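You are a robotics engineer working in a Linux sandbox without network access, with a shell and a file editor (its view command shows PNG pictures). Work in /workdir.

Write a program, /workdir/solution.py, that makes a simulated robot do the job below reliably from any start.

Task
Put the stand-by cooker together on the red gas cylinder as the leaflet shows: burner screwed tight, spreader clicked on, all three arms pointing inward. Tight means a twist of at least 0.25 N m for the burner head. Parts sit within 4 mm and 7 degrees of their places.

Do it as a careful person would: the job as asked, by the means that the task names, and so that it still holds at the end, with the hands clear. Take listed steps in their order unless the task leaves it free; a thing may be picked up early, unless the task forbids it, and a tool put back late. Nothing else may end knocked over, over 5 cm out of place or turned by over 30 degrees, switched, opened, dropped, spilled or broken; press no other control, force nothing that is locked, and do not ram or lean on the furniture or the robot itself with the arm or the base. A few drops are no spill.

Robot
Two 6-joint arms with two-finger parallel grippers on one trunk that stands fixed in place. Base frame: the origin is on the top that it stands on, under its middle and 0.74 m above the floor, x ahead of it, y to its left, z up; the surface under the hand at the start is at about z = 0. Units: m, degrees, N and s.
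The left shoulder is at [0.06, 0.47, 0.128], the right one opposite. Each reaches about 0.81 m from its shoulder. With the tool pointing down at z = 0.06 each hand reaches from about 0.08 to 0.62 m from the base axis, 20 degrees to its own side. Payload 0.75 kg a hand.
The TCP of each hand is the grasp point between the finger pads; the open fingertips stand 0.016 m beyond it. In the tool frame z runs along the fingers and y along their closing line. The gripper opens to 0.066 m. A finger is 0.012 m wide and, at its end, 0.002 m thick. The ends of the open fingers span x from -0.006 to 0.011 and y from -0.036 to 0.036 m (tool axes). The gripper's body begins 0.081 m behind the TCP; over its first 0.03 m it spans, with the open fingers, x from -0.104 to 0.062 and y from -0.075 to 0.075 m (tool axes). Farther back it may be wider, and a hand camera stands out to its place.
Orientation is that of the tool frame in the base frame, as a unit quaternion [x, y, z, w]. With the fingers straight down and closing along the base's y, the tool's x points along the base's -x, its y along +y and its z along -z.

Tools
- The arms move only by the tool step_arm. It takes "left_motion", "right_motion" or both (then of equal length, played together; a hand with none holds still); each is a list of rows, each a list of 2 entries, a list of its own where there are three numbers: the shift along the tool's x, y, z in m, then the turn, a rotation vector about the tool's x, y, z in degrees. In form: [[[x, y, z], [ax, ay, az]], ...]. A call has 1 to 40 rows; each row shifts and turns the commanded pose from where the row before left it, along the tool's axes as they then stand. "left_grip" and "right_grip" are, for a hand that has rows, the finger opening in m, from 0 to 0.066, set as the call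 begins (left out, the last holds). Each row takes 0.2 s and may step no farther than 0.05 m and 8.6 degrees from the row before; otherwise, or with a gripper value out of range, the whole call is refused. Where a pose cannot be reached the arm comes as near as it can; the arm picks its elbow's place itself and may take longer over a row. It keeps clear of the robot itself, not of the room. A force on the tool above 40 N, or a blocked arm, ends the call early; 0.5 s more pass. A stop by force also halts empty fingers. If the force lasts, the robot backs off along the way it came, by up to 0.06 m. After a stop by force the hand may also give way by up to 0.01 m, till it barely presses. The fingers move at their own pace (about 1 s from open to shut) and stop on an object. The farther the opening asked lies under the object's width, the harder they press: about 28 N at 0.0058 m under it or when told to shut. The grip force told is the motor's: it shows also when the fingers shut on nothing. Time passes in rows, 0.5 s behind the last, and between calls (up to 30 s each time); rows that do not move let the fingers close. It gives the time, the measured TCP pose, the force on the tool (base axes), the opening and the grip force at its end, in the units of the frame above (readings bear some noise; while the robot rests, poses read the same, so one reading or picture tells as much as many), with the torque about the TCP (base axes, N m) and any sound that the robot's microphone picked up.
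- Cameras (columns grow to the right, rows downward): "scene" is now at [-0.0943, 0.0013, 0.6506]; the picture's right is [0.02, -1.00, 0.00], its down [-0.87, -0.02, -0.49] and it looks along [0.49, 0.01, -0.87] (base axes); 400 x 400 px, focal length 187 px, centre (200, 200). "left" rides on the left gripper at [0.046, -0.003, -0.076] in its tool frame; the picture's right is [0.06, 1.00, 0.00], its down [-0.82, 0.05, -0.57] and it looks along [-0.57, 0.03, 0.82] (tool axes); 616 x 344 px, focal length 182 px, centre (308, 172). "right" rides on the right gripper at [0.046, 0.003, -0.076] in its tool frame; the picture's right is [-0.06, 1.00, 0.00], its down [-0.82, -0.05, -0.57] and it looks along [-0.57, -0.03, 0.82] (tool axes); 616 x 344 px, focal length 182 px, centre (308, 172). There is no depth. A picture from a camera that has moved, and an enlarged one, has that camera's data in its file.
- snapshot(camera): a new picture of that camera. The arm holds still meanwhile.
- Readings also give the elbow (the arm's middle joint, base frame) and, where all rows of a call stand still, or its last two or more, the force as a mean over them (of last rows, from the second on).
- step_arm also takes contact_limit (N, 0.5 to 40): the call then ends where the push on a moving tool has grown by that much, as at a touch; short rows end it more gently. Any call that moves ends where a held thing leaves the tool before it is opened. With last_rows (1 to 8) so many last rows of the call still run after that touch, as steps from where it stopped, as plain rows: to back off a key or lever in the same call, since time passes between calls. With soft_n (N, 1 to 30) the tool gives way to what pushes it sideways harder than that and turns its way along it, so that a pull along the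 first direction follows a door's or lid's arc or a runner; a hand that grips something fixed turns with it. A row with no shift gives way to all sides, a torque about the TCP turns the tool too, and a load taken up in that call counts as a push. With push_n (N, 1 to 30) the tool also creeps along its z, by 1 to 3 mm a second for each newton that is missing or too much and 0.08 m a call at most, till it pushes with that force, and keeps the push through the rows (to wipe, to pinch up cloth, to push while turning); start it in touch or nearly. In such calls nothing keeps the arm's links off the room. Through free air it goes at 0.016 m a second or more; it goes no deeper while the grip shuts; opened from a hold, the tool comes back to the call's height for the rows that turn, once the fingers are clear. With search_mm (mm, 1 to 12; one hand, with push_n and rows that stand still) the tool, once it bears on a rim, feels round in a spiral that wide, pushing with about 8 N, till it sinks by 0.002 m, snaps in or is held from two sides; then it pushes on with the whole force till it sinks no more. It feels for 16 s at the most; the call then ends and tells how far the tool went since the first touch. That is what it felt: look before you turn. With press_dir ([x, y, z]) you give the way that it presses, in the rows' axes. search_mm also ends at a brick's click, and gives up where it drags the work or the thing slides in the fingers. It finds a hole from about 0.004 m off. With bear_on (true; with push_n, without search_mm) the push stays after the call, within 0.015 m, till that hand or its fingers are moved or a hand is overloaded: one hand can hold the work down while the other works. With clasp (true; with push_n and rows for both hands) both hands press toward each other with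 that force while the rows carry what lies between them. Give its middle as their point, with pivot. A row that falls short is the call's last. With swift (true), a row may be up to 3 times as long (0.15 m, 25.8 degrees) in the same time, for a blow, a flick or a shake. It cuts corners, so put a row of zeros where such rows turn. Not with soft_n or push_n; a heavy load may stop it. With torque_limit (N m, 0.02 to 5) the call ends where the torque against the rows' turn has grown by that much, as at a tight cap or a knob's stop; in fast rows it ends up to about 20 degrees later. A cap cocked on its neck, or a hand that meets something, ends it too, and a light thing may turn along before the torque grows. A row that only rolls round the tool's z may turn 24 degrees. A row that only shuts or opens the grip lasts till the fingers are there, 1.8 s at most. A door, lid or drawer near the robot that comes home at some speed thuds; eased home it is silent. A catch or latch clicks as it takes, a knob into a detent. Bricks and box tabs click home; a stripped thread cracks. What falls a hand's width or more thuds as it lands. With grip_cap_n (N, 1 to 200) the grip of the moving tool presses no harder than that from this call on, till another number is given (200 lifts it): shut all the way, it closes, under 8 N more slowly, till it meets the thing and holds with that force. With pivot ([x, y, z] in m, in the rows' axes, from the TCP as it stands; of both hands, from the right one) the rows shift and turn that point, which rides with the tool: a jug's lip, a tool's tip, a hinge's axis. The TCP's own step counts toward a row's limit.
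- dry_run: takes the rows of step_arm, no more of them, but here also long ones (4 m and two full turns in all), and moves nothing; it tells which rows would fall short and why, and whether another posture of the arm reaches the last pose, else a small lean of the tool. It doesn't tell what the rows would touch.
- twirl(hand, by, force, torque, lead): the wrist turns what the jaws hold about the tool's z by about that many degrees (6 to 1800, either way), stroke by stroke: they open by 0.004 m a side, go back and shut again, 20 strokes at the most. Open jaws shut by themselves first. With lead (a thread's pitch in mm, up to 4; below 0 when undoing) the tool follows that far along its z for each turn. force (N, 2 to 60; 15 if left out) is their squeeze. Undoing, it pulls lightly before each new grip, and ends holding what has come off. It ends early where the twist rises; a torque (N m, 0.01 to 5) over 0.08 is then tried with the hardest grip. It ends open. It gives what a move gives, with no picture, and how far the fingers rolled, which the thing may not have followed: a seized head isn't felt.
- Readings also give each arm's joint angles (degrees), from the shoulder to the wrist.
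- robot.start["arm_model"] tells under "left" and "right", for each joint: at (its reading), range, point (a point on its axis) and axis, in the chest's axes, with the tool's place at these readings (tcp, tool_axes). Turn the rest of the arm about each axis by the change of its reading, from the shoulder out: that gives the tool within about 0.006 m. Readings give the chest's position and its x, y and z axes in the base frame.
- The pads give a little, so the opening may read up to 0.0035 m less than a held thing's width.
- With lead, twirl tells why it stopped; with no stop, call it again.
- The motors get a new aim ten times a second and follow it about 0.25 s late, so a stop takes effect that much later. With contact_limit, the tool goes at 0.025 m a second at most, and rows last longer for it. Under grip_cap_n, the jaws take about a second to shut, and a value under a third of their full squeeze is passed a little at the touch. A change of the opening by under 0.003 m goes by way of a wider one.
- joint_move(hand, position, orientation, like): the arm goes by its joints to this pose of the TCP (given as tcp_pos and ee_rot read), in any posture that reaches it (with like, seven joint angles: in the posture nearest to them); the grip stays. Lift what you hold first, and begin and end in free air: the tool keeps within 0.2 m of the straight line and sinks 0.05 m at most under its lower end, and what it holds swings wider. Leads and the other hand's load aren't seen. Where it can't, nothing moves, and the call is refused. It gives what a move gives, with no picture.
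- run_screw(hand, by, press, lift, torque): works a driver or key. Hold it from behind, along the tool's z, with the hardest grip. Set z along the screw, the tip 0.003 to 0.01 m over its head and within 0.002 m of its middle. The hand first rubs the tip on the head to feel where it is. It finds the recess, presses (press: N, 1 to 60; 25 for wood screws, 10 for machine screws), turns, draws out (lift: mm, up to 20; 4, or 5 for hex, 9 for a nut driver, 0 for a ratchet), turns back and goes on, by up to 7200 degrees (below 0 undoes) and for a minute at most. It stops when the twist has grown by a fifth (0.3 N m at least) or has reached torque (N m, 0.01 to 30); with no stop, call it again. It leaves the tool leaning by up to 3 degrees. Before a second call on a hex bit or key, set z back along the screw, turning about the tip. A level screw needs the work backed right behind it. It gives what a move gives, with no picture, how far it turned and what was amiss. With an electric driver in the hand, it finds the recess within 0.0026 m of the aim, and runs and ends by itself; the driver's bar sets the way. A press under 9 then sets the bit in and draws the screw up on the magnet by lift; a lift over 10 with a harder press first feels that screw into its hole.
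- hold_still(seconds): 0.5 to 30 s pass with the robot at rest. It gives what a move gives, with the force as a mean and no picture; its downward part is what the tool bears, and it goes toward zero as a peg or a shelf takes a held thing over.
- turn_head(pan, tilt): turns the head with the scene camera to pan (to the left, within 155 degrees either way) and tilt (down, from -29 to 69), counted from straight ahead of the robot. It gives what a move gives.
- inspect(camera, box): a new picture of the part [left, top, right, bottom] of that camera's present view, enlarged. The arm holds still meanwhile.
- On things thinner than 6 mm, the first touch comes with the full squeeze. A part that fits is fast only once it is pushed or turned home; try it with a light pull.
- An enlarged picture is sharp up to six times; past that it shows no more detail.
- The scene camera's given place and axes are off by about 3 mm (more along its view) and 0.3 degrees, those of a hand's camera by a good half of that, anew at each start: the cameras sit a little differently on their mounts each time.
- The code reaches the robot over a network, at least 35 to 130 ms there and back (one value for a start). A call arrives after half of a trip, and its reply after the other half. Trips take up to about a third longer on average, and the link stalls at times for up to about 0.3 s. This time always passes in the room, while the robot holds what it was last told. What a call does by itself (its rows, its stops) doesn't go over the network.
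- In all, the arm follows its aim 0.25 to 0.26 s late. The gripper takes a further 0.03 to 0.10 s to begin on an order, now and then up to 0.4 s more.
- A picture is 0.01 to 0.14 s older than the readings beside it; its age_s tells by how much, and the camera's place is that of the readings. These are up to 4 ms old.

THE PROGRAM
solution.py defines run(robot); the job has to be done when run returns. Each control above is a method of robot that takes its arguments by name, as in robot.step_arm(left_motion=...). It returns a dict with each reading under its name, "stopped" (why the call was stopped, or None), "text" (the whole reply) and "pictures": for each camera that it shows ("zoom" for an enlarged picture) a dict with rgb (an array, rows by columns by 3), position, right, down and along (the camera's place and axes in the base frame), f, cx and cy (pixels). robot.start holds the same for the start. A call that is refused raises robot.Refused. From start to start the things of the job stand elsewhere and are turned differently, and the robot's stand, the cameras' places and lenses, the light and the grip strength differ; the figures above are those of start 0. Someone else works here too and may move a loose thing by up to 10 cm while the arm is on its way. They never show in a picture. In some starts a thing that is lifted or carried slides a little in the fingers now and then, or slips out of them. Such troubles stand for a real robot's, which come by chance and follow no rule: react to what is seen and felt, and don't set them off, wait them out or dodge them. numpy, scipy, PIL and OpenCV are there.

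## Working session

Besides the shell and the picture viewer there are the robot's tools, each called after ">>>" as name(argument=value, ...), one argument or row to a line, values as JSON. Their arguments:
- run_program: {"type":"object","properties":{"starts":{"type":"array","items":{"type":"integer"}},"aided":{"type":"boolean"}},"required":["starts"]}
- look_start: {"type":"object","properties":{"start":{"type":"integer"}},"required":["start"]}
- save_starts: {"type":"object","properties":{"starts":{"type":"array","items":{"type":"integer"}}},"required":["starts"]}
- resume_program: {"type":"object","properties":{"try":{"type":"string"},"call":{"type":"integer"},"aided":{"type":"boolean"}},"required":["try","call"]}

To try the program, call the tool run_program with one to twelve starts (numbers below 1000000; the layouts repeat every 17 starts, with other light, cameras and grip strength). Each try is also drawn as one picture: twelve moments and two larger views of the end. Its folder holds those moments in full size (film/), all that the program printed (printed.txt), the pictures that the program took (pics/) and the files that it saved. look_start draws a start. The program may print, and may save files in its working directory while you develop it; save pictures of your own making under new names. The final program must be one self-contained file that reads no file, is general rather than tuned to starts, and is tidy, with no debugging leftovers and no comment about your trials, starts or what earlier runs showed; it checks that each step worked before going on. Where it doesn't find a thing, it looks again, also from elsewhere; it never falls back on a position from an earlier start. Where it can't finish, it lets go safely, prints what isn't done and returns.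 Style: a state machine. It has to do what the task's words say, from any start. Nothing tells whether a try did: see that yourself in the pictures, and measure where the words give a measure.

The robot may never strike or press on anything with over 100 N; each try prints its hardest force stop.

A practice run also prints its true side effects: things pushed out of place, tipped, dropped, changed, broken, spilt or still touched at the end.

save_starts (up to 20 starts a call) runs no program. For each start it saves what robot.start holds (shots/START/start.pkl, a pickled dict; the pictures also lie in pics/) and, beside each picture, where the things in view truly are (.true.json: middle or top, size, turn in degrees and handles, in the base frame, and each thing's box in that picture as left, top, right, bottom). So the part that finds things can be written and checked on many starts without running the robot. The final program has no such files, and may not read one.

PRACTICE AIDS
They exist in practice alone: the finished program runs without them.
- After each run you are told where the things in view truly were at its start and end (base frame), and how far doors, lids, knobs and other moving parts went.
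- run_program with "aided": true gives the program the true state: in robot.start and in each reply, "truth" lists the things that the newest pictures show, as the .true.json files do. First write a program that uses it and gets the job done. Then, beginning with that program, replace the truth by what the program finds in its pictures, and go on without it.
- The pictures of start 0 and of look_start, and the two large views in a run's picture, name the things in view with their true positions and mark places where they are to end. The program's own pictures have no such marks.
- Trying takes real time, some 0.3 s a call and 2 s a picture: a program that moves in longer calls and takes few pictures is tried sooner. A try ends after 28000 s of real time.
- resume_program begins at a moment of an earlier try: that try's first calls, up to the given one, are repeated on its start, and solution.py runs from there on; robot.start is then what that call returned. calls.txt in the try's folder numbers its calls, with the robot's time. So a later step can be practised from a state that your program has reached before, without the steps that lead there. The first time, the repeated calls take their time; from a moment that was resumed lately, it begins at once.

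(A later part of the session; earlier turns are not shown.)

View /tmp/g.png

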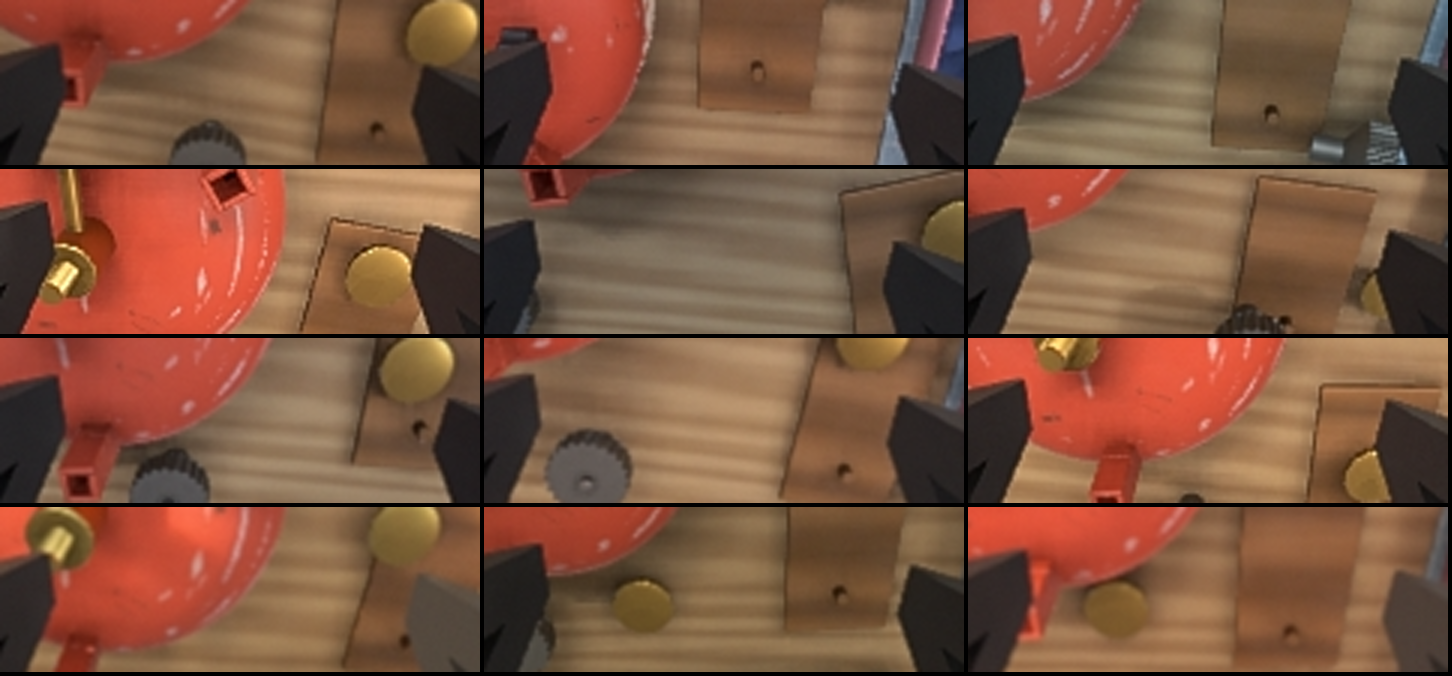

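```bash
cd /workdir; ls; ls dev runs; cat dev/p1_geom.py dev/p2_shape.py dev/p3_parts.py
```

```text
dev
pics
runs
shots
solution.py
start0
dev:
base.py
e1.py
e2.py
e3.py
e4.py
e5.py
h0.py
mont.py
p1_geom.py
p2_shape.py
p3_parts.py
p4_fit.py
p5_kin.py
util.py

runs:
002_start1
003_start0
004_start1
004_start12
004_start2
004_start3
004_start5
005_start0
006_start0
006_start14
006_start7
007_start0
008_start0
"""Puts the stand-by gas cooker together: wind shield, burner head, flame spreader, three arms.

The program is a state machine (see Job).  Parts and hands are located by fitting the outlines of
their shapes to the edges in the pictures of the three cameras.  Lengths are in metres.
"""
import itertools

import cv2
import numpy as np
from scipy.spatial.transform import Rotation

MM = 0.001
DEG = np.pi / 180
UP = np.array([0.0, 0.0, 1.0])


# ---------------------------------------------------------------------------- poses

def pose(p=(0, 0, 0), rotvec=(0, 0, 0)):
    T = np.eye(4)
    T[:3, :3] = cv2.Rodrigues(np.array(rotvec, float))[0]
    T[:3, 3] = p
    return T


def shift(x=0.0, y=0.0, z=0.0):
    return pose((x, y, z))


def turn(axis, degrees):
    return pose(rotvec=np.eye(3)['xyz'.index(axis)] * degrees * DEG)


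def inv(T):
    U = np.eye(4)
    U[:3, :3] = T[:3, :3].T
    U[:3, 3] = -T[:3, :3].T @ T[:3, 3]
    return U


def apply(T, points):
    return np.asarray(points) @ T[:3, :3].T + T[:3, 3]


def rotvec(T):
    return Rotation.from_matrix(T[:3, :3]).as_rotvec()


def unit(v):
    return v / (np.linalg.norm(v, axis=-1, keepdims=True) + 1e-12)


def dot(a, b):
    return (a * b).sum(-1)


def angle(a, b):
    return np.arccos(np.clip(dot(unit(a), unit(b)), -1, 1)) / DEG


def heading(v):
    return np.arctan2(v[1], v[0]) / DEG


def wrap(degrees, period=360):
    return (degrees + period / 2) % period - period / 2


def aligning(a, b):
    """The least rotation that takes direction a to direction b."""
    axis = np.cross(a, b)
    if np.linalg.norm(axis) < 1e-9:
        axis = np.cross(a, [0.6, 0.8, 0.1])
    return pose(rotvec=unit(axis) * angle(a, b) * DEG)


def about(point, T):
    """The rotation T, made about a point."""
    return pose(point) @ T @ pose(-np.asarray(point))


def gap(A, B):
    """Distance and angle (degrees) between two poses."""
    return np.linalg.norm(A[:3, 3] - B[:3, 3]), np.linalg.norm(rotvec(inv(A) @ B)) / DEG


def between(A, B, share):
    T = A @ pose(rotvec=rotvec(inv(A) @ B) * share)
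    T[:3, 3] = A[:3, 3] + share * (B[:3, 3] - A[:3, 3])
    return T


# ---------------------------------------------------------------------------- shapes

# The way in which the colour changes on stepping from the background onto a part.
ANY, RED, DARK, BRASS, GREY = (0, 0, 0), (0.8, -0.5, -0.3), (-0.6, -0.6, -0.6), (0.3, 0.4, -0.85), (-0.85, -0.1, 0.5)


class Shape:
    """A solid, kept as triangles (what it hides), sharp edges and turned faces (its outline)."""

    def __init__(self):
        self.triangles = np.zeros((0, 3, 3))
        self.edges = np.zeros((0, 17))  # point, tangent, two face normals, tone, convex, weight
        self.turned = []

    def _add_edges(self, T, points, tangents, n1, n2, tone, convex, weight):
        R, rows = T[:3, :3].T, np.ones((len(points), 1))
        self.edges = np.vstack([self.edges, np.hstack([
            apply(T, points), rows * tangents @ R, rows * n1 @ R, rows * n2 @ R,
            rows * tone, rows * convex, rows * weight])])

    def _add_quads(self, T, a, b, c, d):
        quads = apply(T, np.stack([a, b, c, d], -2).reshape(-1, 4, 3))
        self.triangles = np.vstack([self.triangles, quads[:, [0, 1, 2]], quads[:, [0, 2, 3]]])

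    def lathe(self, profile, tone, T=np.eye(4), step=1.5, weight=1.0, sides=24):
        """Adds a turned solid.  The profile (radius, height in mm) has the solid on its left."""
        profile = np.array(profile, float) * MM
        along = unit(np.diff(profile, axis=0))
        normals = along[:, ::-1] * [1, -1]

        def swept(rz, phi):
            return np.stack([rz[0] * np.cos(phi), rz[0] * np.sin(phi), rz[1] + 0 * phi], -1)

        rings = np.array([swept(p, np.linspace(0, 2 * np.pi, sides + 1)) for p in profile])
        self._add_quads(T, rings[:-1, :-1], rings[:-1, 1:], rings[1:, 1:], rings[1:, :-1])
        first, last = normals.copy(), normals.copy()
        for i in range(1, len(profile) - 1):
            if angle(normals[i - 1], normals[i]) < 25:
                last[i - 1] = first[i] = unit(normals[i - 1] + normals[i])
                continue
            phi = np.linspace(0, 2 * np.pi, max(20, int(2 * np.pi * profile[i, 0] / (step * MM))), endpoint=False)
            self._add_edges(T, swept(profile[i], phi), swept((1, 0), phi + np.pi / 2), swept(normals[i - 1], phi),
                            swept(normals[i], phi), tone, along[i] @ normals[i - 1] < 0, weight)
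        samples = []
        for i in range(len(along)):
            count = max(1, round(np.linalg.norm(profile[i + 1] - profile[i]) / (0.05 * step * MM)))
            s = (np.arange(count)[:, None] + 0.5) / count
            samples.append(np.hstack([profile[i] * (1 - s) + profile[i + 1] * s, first[i] * (1 - s) + last[i] * s]))
        self.turned.append((T, np.vstack(samples), tone, weight, step * MM))
        return self

    def prism(self, polygon, z0, z1, tone, T=np.eye(4), step=1.5, weight=1.0, caps=(0, 1), lid=None):
        """Adds a polygon (mm; solid on its left, seen whole from its first corner) drawn out along z.

        caps tells which ends have edges; a lid (a second polygon) makes the far end a ring."""
        low, high = (np.c_[polygon, np.full(len(polygon), z)] * MM for z in (z0, z1))
        low2, high2 = np.roll(low, -1, 0), np.roll(high, -1, 0)
        self._add_quads(T, low, low2, high2, high)
        if lid is None:
            for ring, ring2 in ((low, low2), (high, high2)):
                self._add_quads(T, ring, ring2, 0 * ring + ring[0], 0 * ring + ring[0])
        elif len(lid):
            inner = np.c_[lid, np.full(len(lid), z1)] * MM
            self._add_quads(T, high, high2, np.roll(inner, -1, 0), inner)
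        along = unit(low2 - low)
        normals = np.cross(along, UP)

        def line(a, b, n1, n2, convex):
            count = max(1, round(np.linalg.norm(b - a) / (step * MM)))
            s = (np.arange(count)[:, None] + 1) / (count + 1)
            self._add_edges(T, a + s * (b - a), unit(b - a), n1, n2, tone, convex, weight)

        for i in range(len(polygon)):
            if angle(normals[i - 1], normals[i]) > 25:
                line(low[i], high[i], normals[i - 1], normals[i], along[i] @ normals[i - 1] < 0)
            if 0 in caps:
                line(low[i], low2[i], normals[i], -UP, True)
            if 1 in caps:
                line(high[i], high2[i], normals[i], UP, True)
        return self

    def outline(self, eye):
        """The edges that face an eye: points, normals of their sight planes, tones and weights."""
        points, tangents, n1, n2, tones = (self.edges[:, k:k + 3] for k in range(0, 15, 3))
        convex, sight = self.edges[:, 15] > 0, unit(eye - points)
        front1, front2 = dot(n1, sight) > 0, dot(n2, sight) > 0
        planes = unit(np.cross(tangents, sight))
        planes *= np.where(dot(planes, n1 + n2) < 0, -1, 1)[:, None]
        rim = front1 != front2
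        rows = [np.hstack([points, planes, tones * rim[:, None], self.edges[:, 16:] * np.where(rim, 1, 0.6)[:, None]])
                [np.where(convex, front1 | front2, front1 & front2)]]
        for T, samples, tone, weight, step in self.turned:
            x, y, z = apply(inv(T), eye)
            r, h, nr, nz = samples.T
            cos = (nr * r + nz * (h - z)) / (np.maximum(nr, 1e-9) * np.hypot(x, y) + 1e-12)
            r, h, nr, nz, cos = np.vstack([samples.T, cos])[:, (np.abs(cos) < 1) & (nr > 0.01)]
            half = np.arccos(cos)
            strides = np.sqrt(np.diff(r) ** 2 + np.diff(h) ** 2 + (np.diff(half) * r[1:]) ** 2)
            spaced = np.nonzero(np.diff(np.round(np.cumsum(np.minimum(strides / step, 1)))))[0]
            r, h, nr, nz, half = (values[spaced] for values in (r, h, nr, nz, half))
            for side in (-1, 1):
                phi = np.arctan2(y, x) + side * half
                c, s, ones = np.cos(phi), np.sin(phi), np.ones((len(phi), 1))
                rows.append(np.hstack([apply(T, np.c_[r * c, r * s, h]), unit(np.c_[nr * c, nr * s, nz]) @ T[:3, :3].T,
                                       ones * tone, ones * weight]))
        rows = np.vstack(rows)
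        return rows[rows[:, 9] > 0]


def rectangle(a, b):
    return [(-a, -b), (a, -b), (a, b), (-a, b)]


def hidden(points, triangles, margin=2 * MM):
    """Which points lie behind a triangle; both are in the frame of a camera."""
    triangles = triangles[triangles[:, :, 2].min(1) > 0.005]
    flat = (triangles[:, :, :2] / triangles[:, :, 2:]).astype(np.float32)
    spots = (points[:, :2] / points[:, 2:]).astype(np.float32)
    low, high = flat.min(1), flat.max(1)
    i, j = np.nonzero((spots[:, :1] >= low[:, 0]) & (spots[:, :1] <= high[:, 0])
                      & (spots[:, 1:] >= low[:, 1]) & (spots[:, 1:] <= high[:, 1]))
    arms = flat[j] - spots[i, None]
    areas = arms[:, [1, 2, 0], 0] * arms[:, [2, 0, 1], 1] - arms[:, [1, 2, 0], 1] * arms[:, [2, 0, 1], 0]
    total = areas.sum(1, keepdims=True)
    shares = areas / np.where(np.abs(total) < 1e-12, np.nan, total)
    covers = (shares > -1e-4).all(1) & (dot(shares, 1 / triangles[j, :, 2]) * (points[i, 2] - margin) > 1)
    result = np.zeros(len(points), bool)
    result[i[covers]] = True
    return result


D = dict(R=90, zs=158, rs=75, so_a=8, so_b=7, si_a=5.5, si_b=4.5, zv=158, rv=12, stud=4.4, rod=3.6, dome0=85, domeh=42.5, domee=2.47, foot=78, footh=12, low0=42, lowh=32,
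         knob0=48, knob1=59, knobr=12.5, knobz=142,
         sh_r=56, sh_h=33, sh_t=2, sh_z1=20, sh_rf=28, sh_tf=2, sh_hole=6,
         hd_r=25.3, hd_top=57, hd_k0=37, hd_c0=24, hd_s=9, hd_pin=4, hd_h=63,
         sp_r=21.5, sp_r2=20.5, sp_h=12, sp_lip=3,
         ar_a=5, ar_b=4, ar_h=115, ar_l=42, ar_t=7, ar_t2=10, ar_g=7, ar_g2=17)

def make_cylinder(D=D):
    s = Shape()
    t = np.linspace(0, np.pi / 2, 9)
    e = 2 / D['domee']
    dome = np.c_[D['R'] * np.cos(t) ** e, D['dome0'] + D['domeh'] * np.sin(t) ** e]
    low = np.c_[D['R'] * np.cos(t) ** e, D['low0'] - D['lowh'] * np.sin(t) ** e][:6][::-1]
    s.lathe(D.get('body', [*low, *dome]), RED, step=2.5, weight=0.5, sides=32)
    s.lathe([(D['rv'], 126), (D['rv'], D['zv']), (0, D['zv'])], ANY, sides=12)
    s.lathe([(D['stud'] + 0.4, D['zv']), (D['stud'], 178), (0, 178)], ANY, sides=8)
    T = shift(z=D['knobz'] * MM) @ turn('y', -90)
    s.lathe([(D['rod'], 12), (D['rod'], D['knob0'])], ANY, T, sides=6)
    s.lathe([(0, D['knob0']), (D['knobr'], D['knob0']), (D['knobr'], D['knob1']), (0, D['knob1'])], DARK, T, sides=10, weight=0.5)
    for k in range(3):
        T = turn('z', 120 * k) @ shift(D['rs'] * MM)
        s.prism(rectangle(D['so_a'], D['so_b']), 116, D['zs'], RED, T, caps=(1,), lid=rectangle(D['si_a'], D['si_b']))
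        s.prism(rectangle(D['si_a'], D['si_b'])[::-1], D['zs'] - 1, D['zs'], ANY, T, caps=(1,), lid=(), weight=1.5)
    return s

def make_shield(D=D):
    r, h, t = D['sh_r'], D['sh_h'], D['sh_t']
    return Shape().lathe([(D['sh_hole'], 0), (D['sh_rf'] + 0.5, 0), (r, D['sh_z1'] - 1), (r, h), (r - t, h), (r - t, D['sh_z1']), (D['sh_rf'], D['sh_tf']), (D['sh_hole'], D['sh_tf']), (D['sh_hole'], 0)], GREY, step=2.5, sides=32)

def make_head(D=D):
    s = Shape().lathe([(0, 0), (D['hd_s'], 0), (D['hd_s'], D['hd_c0']), (D['hd_r'], D['hd_k0']), (D['hd_r'], D['hd_top']), (D['hd_pin'], D['hd_top']), (D['hd_pin'], D['hd_h']), (0, D['hd_h'])], GREY)
    return s

def make_spreader(D=D):
    s = Shape().lathe([(0, 0), (D['sp_r2'], 0), (D['sp_r2'], D['sp_h'] - D['sp_lip'])], BRASS, weight=0.5)
    return s.lathe([(0, D['sp_h'] - D['sp_lip']), (D['sp_r'], D['sp_h'] - D['sp_lip']), (D['sp_r'], D['sp_h']), (0, D['sp_h'])], BRASS)

def make_arm(D=D):
    a, h = D['ar_a'], D['ar_h']
    poly = [(a, h - D['ar_g2']), (a + D['ar_g'], h - D['ar_t2']), (D['ar_l'], h - D['ar_t']), (D['ar_l'], h), (-a, h), (-a, 0), (a, 0)]
    return Shape().prism(poly, -D['ar_b'], D['ar_b'], DARK, turn('x', 90))
```

```bash
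cd /workdir; cat dev/p4_fit.py dev/p5_kin.py
```

```text
# ---------------------------------------------------------------------------- fitting shapes to pictures

class Body:
    """Something with an uncertain pose T in the frame of its parent; doubt is in mm and degrees."""

    def __init__(self, shape, T, doubt=None, parent=None):
        self.shape, self.parent = shape, parent
        self.expect(T, doubt)

    def expect(self, T, doubt=None):
        self.T, self.prior = T.copy(), T.copy()
        self.doubt = None
        if doubt is not None:
            shifts, turns = (np.maximum(np.ones(3) * d, 1e-3) for d in doubt)
            self.doubt = np.r_[shifts * MM, turns * DEG]
        return self

    @property
    def world(self):
        return self.T if self.parent is None else self.parent.world @ self.T

    @property
    def chain(self):
        return [self] + ([] if self.parent is None else self.parent.chain)

    @property
    def surprise(self):
        """The pose's departure from the expected one, in standard deviations."""
        D = inv(self.prior) @ self.T
        return np.r_[D[:3, 3], rotvec(D)] / self.doubt


def camera_pose(picture):
    T = pose(picture['position'])
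    T[:3, :3] = Rotation.from_matrix(np.stack([picture[k] for k in ('right', 'down', 'along')], 1)).as_matrix()
    return T


def sample(image, pixels):
    """The image's values at pixel positions of any shape."""
    flat = (pixels.reshape(-1, 2) - 0.5).astype(np.float32)
    padded = np.vstack([flat, np.zeros((-len(flat) % 256, 2), np.float32)]).reshape(-1, 256, 2)
    values = cv2.remap(image, padded, None, cv2.INTER_LINEAR, borderMode=cv2.BORDER_CONSTANT)
    return values.reshape(len(padded) * 256, -1)[:len(flat)].reshape(pixels.shape[:-1] + (-1,))


class View:
    """A picture, and the body that carried its camera."""

    def __init__(self, picture, carrier, mount):
        self.rgb, self.f = picture['rgb'], picture['f']
        self.centre = np.array([picture['cx'], picture['cy']])
        self.size = np.array(self.rgb.shape[1::-1])
        self.carrier, self.mount = carrier, mount
        self._slopes = {}

    @property
    def camera(self):
        return self.carrier.world @ self.mount

    def pixels(self, local):
        return self.centre + self.f * local[..., :2] / np.maximum(local[..., 2:], 1e-3)

    def project(self, points):
        return self.pixels(apply(inv(self.camera), points))

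    def holds(self, pixels, border=3):
        return ((pixels > border) & (pixels < self.size - border)).all(-1)

    def on_plane(self, pixels, height):
        """Where the sight lines through pixels meet a level plane."""
        C = self.camera
        rays = np.concatenate([(pixels - self.centre) / self.f, np.ones_like(pixels[..., :1])], -1) @ C[:3, :3].T
        return C[:3, 3] + rays * (height - C[2, 3]) / np.minimum(rays[..., 2:], -1e-3)

    def contrast(self, pixels, normals, tones, blur=1.0):
        """How clear an edge with these normals is at these pixels: (0 to 1, steepness)."""
        if blur not in self._slopes:
            smooth = cv2.GaussianBlur(self.rgb.astype(np.float32), (0, 0), blur)
            self._slopes[blur] = (cv2.Sobel(smooth, -1, 1, 0, scale=blur / 8), cv2.Sobel(smooth, -1, 0, 1, scale=blur / 8),
                                  cv2.GaussianBlur(smooth.mean(2), (0, 0), 2 * blur))
        gx, gy, light = (sample(image, pixels) for image in self._slopes[blur])
        nx, ny = normals[..., :1].astype(np.float32), normals[..., 1:].astype(np.float32)
        across = gx * nx + gy * ny
        steep = np.sqrt(dot(across, across))
        along = gx * ny - gy * nx
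        clear = np.maximum(steep - 1.5 * np.sqrt(dot(along, along)) - 0.4, 0) / (light[..., 0] + 30)
        agrees = np.clip(1 - 2 * dot(across, tones.astype(np.float32)) / (steep + 1e-6), 0.3, 1)
        return agrees * clear / (clear + 0.03), steep

    def outline(self, body, others=()):
        """The rows of a body's outline that this camera sees, with other bodies in the way."""
        to_camera = inv(self.camera)
        rows = body.shape.outline(apply(inv(body.world), self.camera[:3, 3]))
        local = apply(to_camera @ body.world, rows[:, :3])
        seen = (local[:, 2] > 0.01) & self.holds(self.pixels(local), -40)
        for other in {body, *others}:
            if other.shape is not None and seen.any():
                seen[seen] = ~hidden(local[seen], apply(to_camera @ other.world, other.shape.triangles))
        return rows[seen]

    def marks(self, T, rows):
        """Pixels, pixel normals and depths of outline rows when their body is at T."""
        T = inv(self.camera) @ T
        local = apply(T, rows[:, :3])
        return self.pixels(local), unit((rows[:, 3:6] @ T[:3, :3].T)[:, :2]), local[:, 2]

    def edges_near(self, pixels, normals, tones, reach):
        """Up to four edges across each mark: their offsets along its normal and their clearness."""
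        stride = max(1.0, reach / 12)
        offsets = np.arange(-np.ceil(reach / stride) - 1, np.ceil(reach / stride) + 2) * stride
        clear, steep = self.contrast(pixels[:, None] + offsets[:, None] * normals[:, None], normals[:, None],
                                     tones[:, None], 1.0 if stride < 1.6 else 2.0)
        before, here, after = steep[:, :-2], steep[:, 1:-1], steep[:, 2:]
        clear = clear[:, 1:-1] * (here > before) * (here >= after) * self.holds(pixels)[:, None]
        peaks = offsets[1:-1] + stride * np.clip((after - before) / (2 * (2 * here - before - after) + 1e-6), -1, 1)
        best = np.argsort(-clear * np.exp(-(peaks / reach) ** 2), axis=1)[:, :4]
        return np.take_along_axis(peaks, best, 1), np.take_along_axis(clear, best, 1)

    def match(self, body, others=(), slack=0.5 * MM):
        """The share of a body's visible outline that lies on edges, and how many marks are visible."""
        rows = self.outline(body, others)
        pixels, normals, depth = self.marks(body.world, rows)
        weights = rows[:, 9] * self.holds(pixels)
        if weights.sum() < 5:
            return 0.0, 0
        width = np.hypot(0.9, slack * self.f / depth)[:, None]
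        offsets, clear = self.edges_near(pixels, normals, rows[:, 6:9], max(3.0, 2 * width.max()))
        return (np.minimum(2 * clear, 1) * np.exp(-0.5 * (offsets / width) ** 2)).max(1) @ weights / weights.sum(), weights.sum()


def fit(sightings, others=(), spreads=(4, 2, 1, 0.5)):
    """Moves the uncertain bodies and camera carriers till outlines lie on edges.

    sightings are (view, body) pairs; spreads tell, round by round, how far off (mm) an edge may be."""
    free = list(dict.fromkeys(b for view, body in sightings for b in body.chain + view.carrier.chain if b.doubt is not None))
    others = [*others, *(body for _, body in sightings)]
    for spread in spreads:
        found = []
        for view, body in sightings:
            rows = view.outline(body, others)
            if len(rows) < 5:
                continue
            pixels, normals, depth = view.marks(body.world, rows)
            scale = MM * view.f / depth
            width = np.hypot(0.8, spread * scale)
            offsets, clear = view.edges_near(pixels, normals, rows[:, 6:9], max(3.0, 2.5 * np.median(width)))
            found.append((view, body, rows, normals, dot(pixels, normals)[:, None] + offsets, clear, width, np.hypot(1.0, 0.3 * scale)))
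        for _ in range(4):
            doubts = np.concatenate([b.doubt for b in free])
            H, g = np.diag(doubts ** -2.0), -np.concatenate([b.surprise for b in free]) / doubts
            for view, body, rows, normals, targets, clear, width, noise in found:
                C, points = view.camera, apply(body.world, rows[:, :3])
                local = apply(inv(C), points)
                misses = targets - dot(view.pixels(local), normals)[:, None]
                votes = clear * np.exp(-0.5 * (misses / width[:, None]) ** 2)
                votes /= votes.sum(1, keepdims=True) + 0.2
                slope = np.c_[normals, -dot(normals, local[:, :2]) / local[:, 2]] * view.f / local[:, 2:] @ C[:3, :3].T
                J = np.zeros((len(rows), len(g)))
                for k, b in enumerate(free):
                    sign = (b in body.chain) - (b in view.carrier.chain)
                    if sign:
                        W = b.world
                        J[:, 6 * k:6 * k + 6] = sign * np.c_[slope @ W[:3, :3], np.cross(points - W[:3, 3], slope) @ W[:3, :3]]
                weights = rows[:, 9] / (noise * np.maximum(noise, width))
                H += J.T @ (J * (weights * votes.sum(1))[:, None])
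                g += J.T @ (weights * dot(votes, misses))
            step = np.linalg.solve(H, g).reshape(-1, 6)
            for b, d in zip(free, step):
                b.T = b.T @ pose(d[:3], d[3:])


def scan(view, rows, poses, blur, marks=160):
    """How well outline rows lie on edges at each of many poses of their body."""
    rows = rows[::1 + len(rows) // marks]
    scores = []
    for T in np.array_split(inv(view.camera) @ poses, 1 + len(poses) // 2000):
        R = np.swapaxes(T[:, :3, :3], 1, 2)
        pixels = view.pixels(rows[:, :3] @ R + T[:, None, :3, 3])
        scores.append(view.contrast(pixels, unit(rows[:, 3:6] @ R[..., :2]), rows[:, 6:9], blur)[0] @ rows[:, 9])
    return np.concatenate(scores) / rows[:, 9].sum()


def leaders(scores, places, apart, count):
    """Indices of the best scores whose places lie apart."""
    chosen = []
    for i in np.argsort(-scores)[:400]:
        if all(np.linalg.norm(places[i] - places[j]) > apart for j in chosen):
            chosen.append(i)
            if len(chosen) == count:
                break
    return chosen


def grid(*ranges):
    """All combinations of values within +-reach at a step, for (reach, step) pairs."""
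    return np.array(list(itertools.product(*(np.arange(-round(reach / step), round(reach / step) + 1) * step for reach, step in ranges))))


def orient(view, body, others=(), reach=8.0):
    """Finds how a hand's camera is truly turned, to within reach degrees, from a body that it sees."""
    hand, C, rows = view.carrier, view.camera, view.outline(body, others)
    if len(rows) < 20:
        return 0.0
    step = max(3 / view.f / DEG, reach / 10)
    swings = grid((reach, step), (reach, step), (0.6 * reach, 2 * step))
    P = np.tile(np.eye(4), (len(swings), 1, 1))
    P[:, :3, :3] = Rotation.from_rotvec(swings * DEG).as_matrix()
    P = C @ aligning(UP, apply(inv(C) @ body.world, rows[:, :3].mean(0))) @ P
    P = P @ inv(P[len(P) // 2])
    scores = scan(view, rows, P @ body.world, 2.0)
    start, doubt, body.doubt, results = hand.T, body.doubt, None, []
    for i in leaders(scores, swings * [1, 1, 0.5], 2 * step, 4):
        hand.T = inv(P[i]) @ start
        fit([(view, body)], others, (5, 3, 2, 1.5, 1, 0.5))
        results.append((view.match(body, others)[0], hand.T))
    body.doubt = doubt
    score, hand.T = max(results, key=lambda result: result[0])
    return score


# ---------------------------------------------------------------------------- arm kinematics

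def turns(axis, degrees):
    """Rotation matrices about one axis for an array of angles."""
    c, s = np.cos(np.asarray(degrees) * DEG), np.sin(np.asarray(degrees) * DEG)
    k = 'xyz'.index(axis)
    i, j = (k + 1) % 3, (k + 2) % 3
    R = np.zeros(c.shape + (3, 3))
    R[..., k, k], R[..., i, i], R[..., j, j], R[..., j, i], R[..., i, j] = 1, c, c, s, -s
    return R


def downward(yaw=0.0, lean=0.0):
    """Fingers down, the camera's back toward the heading yaw; a lean swings the fingertips that way."""
    return turn('z', yaw) @ turn('y', 180 - lean)


class Linkage:
    """One arm's six joints (degrees): waist, shoulder, elbow, forearm roll, wrist pitch, wrist roll."""

    def __init__(self, model, chest):
        points = np.array(model['point'])
        self.limits = np.array(model['range'])[[0, 1, 3, 4, 5, 6]]
        self.shoulder = points[1] + chest
        self.side = np.sign(model['axis'][0][2])
        upper = points[3] - points[1]
        self.upper, self.fore = np.linalg.norm(upper), np.linalg.norm(points[5] - points[3])
        self.tool = np.linalg.norm(model['tcp'] - points[5])
        self.crook = angle(upper, UP) * np.sign(model['at'][1] + 11) - model['at'][1]

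    def links(self, q):
        """Elbow, wrist and tool pose for joint angles (or for rows of them)."""
        q = np.moveaxis(np.asarray(q, float), -1, 0)
        waist = turns('z', self.side * q[0])
        elbow = self.shoulder + (waist @ turns('y', q[1] + self.crook))[..., 2] * self.upper
        forearm = waist @ turns('y', q[1] + q[2] - 90)
        wrist = elbow + forearm[..., 0] * self.fore
        T = np.zeros(q[0].shape + (4, 4))
        T[..., :3, :3] = forearm @ turns('x', self.side * q[3]) @ turns('y', q[4]) @ turns('x', self.side * q[5]) @ turns('y', 90)
        T[..., :3, 3], T[..., 3, 3] = wrist + T[..., :3, 2] * self.tool, 1
        return elbow, wrist, T

    def forward(self, q):
        return self.links(q)[2]

    def inverse(self, T):
        """Joint angles (elbow up, wrist bent down) for tool poses; out of reach, the elbow gets under its limit."""
        d = T[..., :3, 3] - T[..., :3, 2] * self.tool - self.shoulder
        out, far = np.hypot(d[..., 0], d[..., 1]), np.linalg.norm(d, axis=-1)
        cos = (far ** 2 - self.upper ** 2 - self.fore ** 2) / (2 * self.upper * self.fore)
        bend = np.arccos(np.clip(cos, -1, 1))
        waist = np.arctan2(d[..., 1], d[..., 0]) / DEG
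        shoulder = (np.arctan2(out, d[..., 2]) - np.arctan2(self.fore * np.sin(bend), self.upper + self.fore * np.cos(bend))) / DEG - self.crook
        elbow = bend / DEG + self.crook
        W = np.swapaxes(turns('z', waist) @ turns('y', shoulder + elbow - 90), -1, -2) @ T[..., :3, :3] @ turns('y', -90)
        return np.stack([self.side * waist, shoulder, elbow - 1000 * np.maximum(cos - 1, 0),
                         self.side * np.arctan2(W[..., 1, 0], -W[..., 2, 0]) / DEG, np.arccos(np.clip(W[..., 0, 0], -1, 1)) / DEG,
                         self.side * np.arctan2(W[..., 0, 1], W[..., 0, 2]) / DEG], -1)
```

```bash
cd /workdir; cat dev/h0.py dev/util.py dev/mont.py; cat /tmp/t3.py; cat solution.py | tail -80
```

```text
import pickle
np.set_printoptions(precision=4, suppress=True, linewidth=160)
def readpose(r, h):
    T = np.eye(4); T[:3, :3] = Rotation.from_quat(r[h + '_ee_rot']).as_matrix(); T[:3, 3] = r[h + '_tcp_pos']; return T
def joints(r, h): return np.array(r[h + '_joint angles'])[[0, 1, 3, 4, 5, 6]]
class H:
    def __init__(s, robot, h):
        s.robot, s.h = robot, h
        s.K = Linkage(robot.start['arm_model'][h], robot.start['chest position'])
        s.r = robot.start; s.aim = readpose(s.r, h)
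    def path(s, Ts, **kw):
        rows = []
        for T in Ts:
            A = s.aim; g = gap(A, T); n = int(max(1, np.ceil(g[0] / 0.045), np.ceil(g[1] / 8.3)))
            for k in range(n):
                U = between(A, T, (k + 1) / n)
                D = inv(s.aim) @ U; rows.append([D[:3, 3].tolist(), (rotvec(D) / DEG).tolist()]); s.aim = U
        for i in range(0, len(rows), 40):
            s.r = s.robot.step_arm(**{s.h + '_motion': rows[i:i + 40]}, **kw)
        s.read = readpose(s.r, s.h)
        return s.r
    def joint(s, q):
        q0 = s.K.inverse(s.aim)
        n = 1
        while True:
            Ts = s.K.forward(np.linspace(q0, q, n + 1))
            g = np.array([gap(a, b) for a, b in zip(Ts, Ts[1:])]).max(0)
            if g[0] < 0.035 and g[1] < 8: break
            n += 1
        return s.path(Ts[1:])
import json, numpy as np, cv2, glob, pickle
from PIL import Image
np.set_printoptions(precision=4, suppress=True, linewidth=170)
def load(path):
    path = path[:-4] if path.endswith('.png') else path
    d = json.load(open(path + '.json'))
    p = {k: (np.array(v, float) if isinstance(v, list) else v) for k, v in d.items()}
    p['rgb'] = np.array(Image.open(path + '.png').convert('RGB'))
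    return p
def grid(path, box, k, out='/tmp/g.png', step=10):
    im = np.array(Image.open(path).convert('RGB'))
    x0, y0, x1, y1 = box
    c = cv2.resize(im[y0:y1, x0:x1], None, fx=k, fy=k, interpolation=cv2.INTER_CUBIC)
    c = np.clip((c / 255.) ** 0.75 * 255, 0, 255).astype(np.uint8)
    for x in range(x0 - x0 % step + step, x1, step):
        cv2.line(c, ((x - x0) * k, 0), ((x - x0) * k, 6), (0, 255, 255), 1)
        if x % (2 * step) == 0: cv2.putText(c, str(x), ((x - x0) * k - 10, 18), 0, 0.35, (0, 255, 255))
    for y in range(y0 - y0 % step + step, y1, step):
        cv2.line(c, (0, (y - y0) * k), (6, (y - y0) * k), (0, 255, 255), 1)
        if y % (2 * step) == 0: cv2.putText(c, str(y), (8, (y - y0) * k + 4), 0, 0.35, (0, 255, 255))
    if out: Image.fromarray(c).save(out)
    return c
def draw(view, bodies, others=(), k=2, crop=True, pad=25, size=None):
    im = view.rgb
    pts = []
    for i, b in enumerate(bodies):
        rows = view.outline(b, list(others) + list(bodies))
        pts.append(view.marks(b.world, rows)[0])
    allp = np.vstack(pts); allp = allp[view.holds(allp, 0)]
    x0, y0, x1, y1 = 0, 0, im.shape[1], im.shape[0]
    if crop and len(allp):
        x0, y0 = np.maximum(allp.min(0) - pad, 0).astype(int); x1, y1 = np.minimum(allp.max(0) + pad, view.size).astype(int)
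    if size: k = min(size[0] / (x1 - x0), size[1] / (y1 - y0))
    c = cv2.resize(im[y0:y1, x0:x1], (int((x1 - x0) * k), int((y1 - y0) * k)), interpolation=cv2.INTER_CUBIC)
    c = np.clip((c / 255.) ** 0.8 * 255, 0, 255).astype(np.uint8)
    for i, P in enumerate(pts):
        for p in P:
            q = (p - [x0, y0]) * k - 0.5
            if np.abs(q).max() < 1e4: cv2.circle(c, (int(q[0] * 16), int(q[1] * 16)), 14, [(0, 255, 0), (0, 255, 255), (255, 0, 255), (255, 255, 0)][i % 4], -1, cv2.LINE_AA, 4)
    return c
def sheet(ims, out='/tmp/g.png', width=1600):
    rows = [[]]
    for im in ims:
        if rows[-1] and sum(i.shape[1] + 4 for i in rows[-1]) + im.shape[1] > width: rows.append([])
        rows[-1].append(im)
    H = sum(max(i.shape[0] for i in r) + 4 for r in rows); Wd = max(sum(i.shape[1] + 4 for i in r) for r in rows)
    W = np.zeros((H, Wd, 3), np.uint8); y = 0
    for r in rows:
        x = 0
        for im in r: W[y:y + im.shape[0], x:x + im.shape[1]] = im; x += im.shape[1] + 4
        y += max(i.shape[0] for i in r) + 4
    Image.fromarray(W).save(out)
def label(im, s):
    im = np.ascontiguousarray(im)
    cv2.putText(im, s, (3, 13), 0, 0.42, (0, 0, 0), 3); cv2.putText(im, s, (3, 13), 0, 0.42, (255, 255, 0), 1); return im
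import sys,glob
from PIL import Image, ImageDraw
def mont(files,out,cols=3,scale=1.0):
    ims=[Image.open(f).convert('RGB') for f in files]
    w=int(max(i.width for i in ims)*scale);h=int(max(i.height for i in ims)*scale)
    rows=(len(ims)+cols-1)//cols
    W=Image.new('RGB',(w*cols,h*rows))
    for k,(im,f) in enumerate(zip(ims,files)):
        im=im.resize((int(im.width*scale),int(im.height*scale)),Image.LANCZOS)
        ImageDraw.Draw(im).text((3,3),f.split('/')[-1][:-4],fill=(255,255,0))
        W.paste(im,((k%cols)*w,(k//cols)*h))
    W.save(out)
if __name__=='__main__':
    mont(sys.argv[4:],sys.argv[1],int(sys.argv[2]),float(sys.argv[3]))
import sys; sys.path.insert(0,'dev')
from util import *
for f in ['p1_geom','p2_shape','p3_parts','p4_fit','p5_kin','e4']: exec(open(f'dev/{f}.py').read())
out=pickle.load(open('/tmp/he.pkl','rb'))
S=[]
for st,h,q,T,Tt,s,mount,pic,cT in out:
    hand=Body(None,T,(10,4)); hand.T=Tt; S.append((View(pic,hand,mount),Body(None,cT),0.5))
for p,x,y,yaw in [('runs/003_start0/pics/013_zoom',.315,.045,4),('runs/004_start1/pics/006_zoom',.351,.148,268),('runs/004_start2/pics/006_zoom',.306,.08,-9),('runs/004_start3/pics/006_zoom',.327,.007,0),('runs/004_start5/pics/006_zoom',.304,.06,1),('runs/004_start12/pics/006_zoom',.248,.035,-13)]:
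    pic=load(p); S.append((View(pic,Body(None,camera_pose(pic),(3,.3)),np.eye(4)),Body(None,shift(x,y)@turn('z',yaw),((.3,.3,0),(0,0,.3))),3))
for p in ['006_zoom','007_zoom','012_zoom','013_zoom']:
    pic=load('runs/005_start0/pics/'+p); v=View(pic,Body(None,camera_pose(pic),(10,4)),np.eye(4)); b=Body(make_cylinder(),shift(.315,.045)@turn('z',4))
    if p in('006_zoom','012_zoom'): print(orient(v,b)); last=v.carrier.T
    else: v.carrier.T=last; fit([(v,b)])
    S.append((v,b,6))
def rowsof(shape,v,b):
    b.shape=shape; return v.outline(b)
def tune(make,D,keys,S,sweeps=4,delta=0.5,others=lambda v:()):
    for it in range(sweeps):
        sh=make(D)
        for v,b,w in S: b.shape=sh; fit([(v,b)],others(v),spreads=(1,.5))
        def sc(D):
            sh=make(D); t=0;n=0
            for v,b,w in S:
                b.shape=sh; rows=v.outline(b,others(v)); px,nr,dp=v.marks(b.world,rows)
                o,c=v.edges_near(px,nr,rows[:,6:9],4.)
                wt=rows[:,9]*v.holds(px)
                t+=w*((c*np.exp(-.5*(o/np.hypot(.8,.3*MM*v.f/dp)[:,None])**2)).max(1)@wt)/wt.sum(); n+=w
            return t/n
        s0=sc(D)
        for k in keys:
            d=delta*(0.2 if k=='domee' else 3 if k in('dome0','low0','lowh') else 1)
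            a,c=sc({**D,k:D[k]-d}),sc({**D,k:D[k]+d})
            den=a+c-2*s0
            x=np.clip((a-c)/(2*den),-2,2) if den<0 else 2*np.sign(c-a)
            s1=sc({**D,k:D[k]+x*d})
            if s1>s0: D[k]+=x*d; s0=s1
        print(round(s0,4),{k:round(float(D[k]),2) for k in keys},flush=True)
if __name__=='__main__':
    S=S[:84:3]+S[84:]
    tune(make_cylinder,D,['R','rs','zs','so_a','so_b','si_a','si_b','zv','rv','dome0','domeh','domee','low0','lowh'],S,5)
    sh=make_cylinder(D)
    for v,b,w in S: b.shape=sh
    sheet([draw(v,[b],size=(780,500)) for v,b,w in [S[-10],S[-4],S[-2],S[-1]]])
        return np.stack([self.side * waist, shoulder, elbow - 1000 * np.maximum(cos - 1, 0),
                         self.side * np.arctan2(W[..., 1, 0], -W[..., 2, 0]) / DEG, np.arccos(np.clip(W[..., 0, 0], -1, 1)) / DEG,
                         self.side * np.arctan2(W[..., 0, 1], W[..., 0, 2]) / DEG], -1)


import pickle
np.set_printoptions(precision=4, suppress=True, linewidth=160)
def readpose(r, h):
    T = np.eye(4); T[:3, :3] = Rotation.from_quat(r[h + '_ee_rot']).as_matrix(); T[:3, 3] = r[h + '_tcp_pos']; return T
def joints(r, h): return np.array(r[h + '_joint angles'])[[0, 1, 3, 4, 5, 6]]
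class H:
    def __init__(s, robot, h):
        s.robot, s.h = robot, h
        s.K = Linkage(robot.start['arm_model'][h], robot.start['chest position'])
        s.r = robot.start; s.aim = readpose(s.r, h)
    def path(s, Ts, **kw):
        rows = []
        for T in Ts:
            A = s.aim; g = gap(A, T); n = int(max(1, np.ceil(g[0] / 0.045), np.ceil(g[1] / 8.3)))
            for k in range(n):
                U = between(A, T, (k + 1) / n)
                D = inv(s.aim) @ U; rows.append([D[:3, 3].tolist(), (rotvec(D) / DEG).tolist()]); s.aim = U
        for i in range(0, len(rows), 40):
            s.r = s.robot.step_arm(**{s.h + '_motion': rows[i:i + 40]}, **kw)
        s.read = readpose(s.r, s.h)
        return s.r
    def joint(s, q):
        q0 = s.K.inverse(s.aim)
        n = 1
        while True:
            Ts = s.K.forward(np.linspace(q0, q, n + 1))
            g = np.array([gap(a, b) for a, b in zip(Ts, Ts[1:])]).max(0)
            if g[0] < 0.035 and g[1] < 8: break
            n += 1
        return s.path(Ts[1:])
def run(robot):
    import sys; sys.stdout = open('log.txt', 'w')
    L, R = H(robot, 'left'), H(robot, 'right')
    park = np.array([5, -37, 102, 0, 114, 5.])
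    R.joint(park)
    # joint deadband
    q0 = L.K.inverse(pose([0.3, 0.12, 0.25]) @ downward(-60, 15)); L.joint(q0)
    for A in (1.5, 1.0, 0.7):
      for rep in (1, 2):
        L.path([L.K.forward(q0 + 2)] * 2)
        L.path([L.K.forward(q0 + A * (-1) ** (k + 1) * (1 - k / 8)) for k in range(9) for _ in range(rep)]); print('dither', A, rep, (L.K.inverse(L.read) - q0).round(2))
    for d in (3, -3, 0.5):
        T = L.K.forward(q0 + d)
        r = robot.joint_move(hand='left', position=T[:3, 3].tolist(), orientation=Rotation.from_matrix(T[:3, :3]).as_quat().tolist())
        L.aim = T; print('jm', (L.K.inverse(readpose(r, 'left')) - q0 - d).round(2), r['t'])
        r = L.path([T] * 3); print('  then', (L.K.inverse(L.read) - q0 - d).round(2), r['t'])
    print(r['text'])
    # touch the table
    T = pose([0.24, 0.27, 0.25]) @ downward(-60, 0); L.joint(L.K.inverse(T))
    L.path([shift(z=-0.03 * k) @ T for k in range(1, 8)]); T = L.aim
    print('above', L.read[:3, 3], L.r['left_ft_force'])
    for k in range(18):
        r = L.path([shift(z=-0.002 * (k + 1)) @ T]); print('%.4f' % L.aim[2, 3], L.read[:3, 3], r['left_ft_force'], r['left_moment'], r['stopped'])
    L.path([T] * 2)
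    for lim in (3, 6):
        r = L.path([shift(z=-0.004 * k) @ T for k in range(1, 12)], contact_limit=lim); print(L.read[:3, 3], r['text'][:260], r['stopped'])
        L.aim = L.read; r = L.path([L.aim] * 3); print(L.read[:3, 3], r['left_ft_force'])
        r = L.path([T] * 3); print('back', (L.read[:3, 3] - T[:3, 3]), r['left_ft_force'])
    r = L.path([T] * 12, push_n=6); print(L.read[:3, 3], r['text'][:300], r['stopped'])
    L.aim = L.read; r = L.path([T] * 3); print('back', (L.read[:3, 3] - T[:3, 3]), r['left_ft_force'])
    L.path([shift(z=0.03 * k) @ T for k in range(1, 8)])
    # self collision
    for q4 in (100, 110, 120):
        q = np.array([50, 10, 60, 0, q4, 0.]); L.joint(q)
        for s in (1, -1):
            r = robot.dry_run(left_motion=[[[0, 0, 0], [0, 0, 10 * s]]] * 17); print(q4, s, r['text'])
    print(r.keys())
    # side views of the left gripper
    L.joint(L.K.inverse(pose([0.25, 0.13, 0.27]) @ downward(0, 0))); L.path([L.aim] * 6, left_grip=0.066)
    R.joint(R.K.inverse(pose([0.25, -0.12, 0.36]) @ downward(90, 70)))
    for yaw in (0, -90):
        L.joint(L.K.inverse(pose([0.25, 0.13, 0.27]) @ downward(yaw, 0))); r = robot.hold_still(seconds=1)
        robot.snapshot(camera='right'); robot.inspect(camera='right', box=[154, 20, 462, 192]); robot.snapshot(camera='left')
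        print(r['left_tcp_pos'], r['left_ee_rot'])
    sys.stdout.flush()
```

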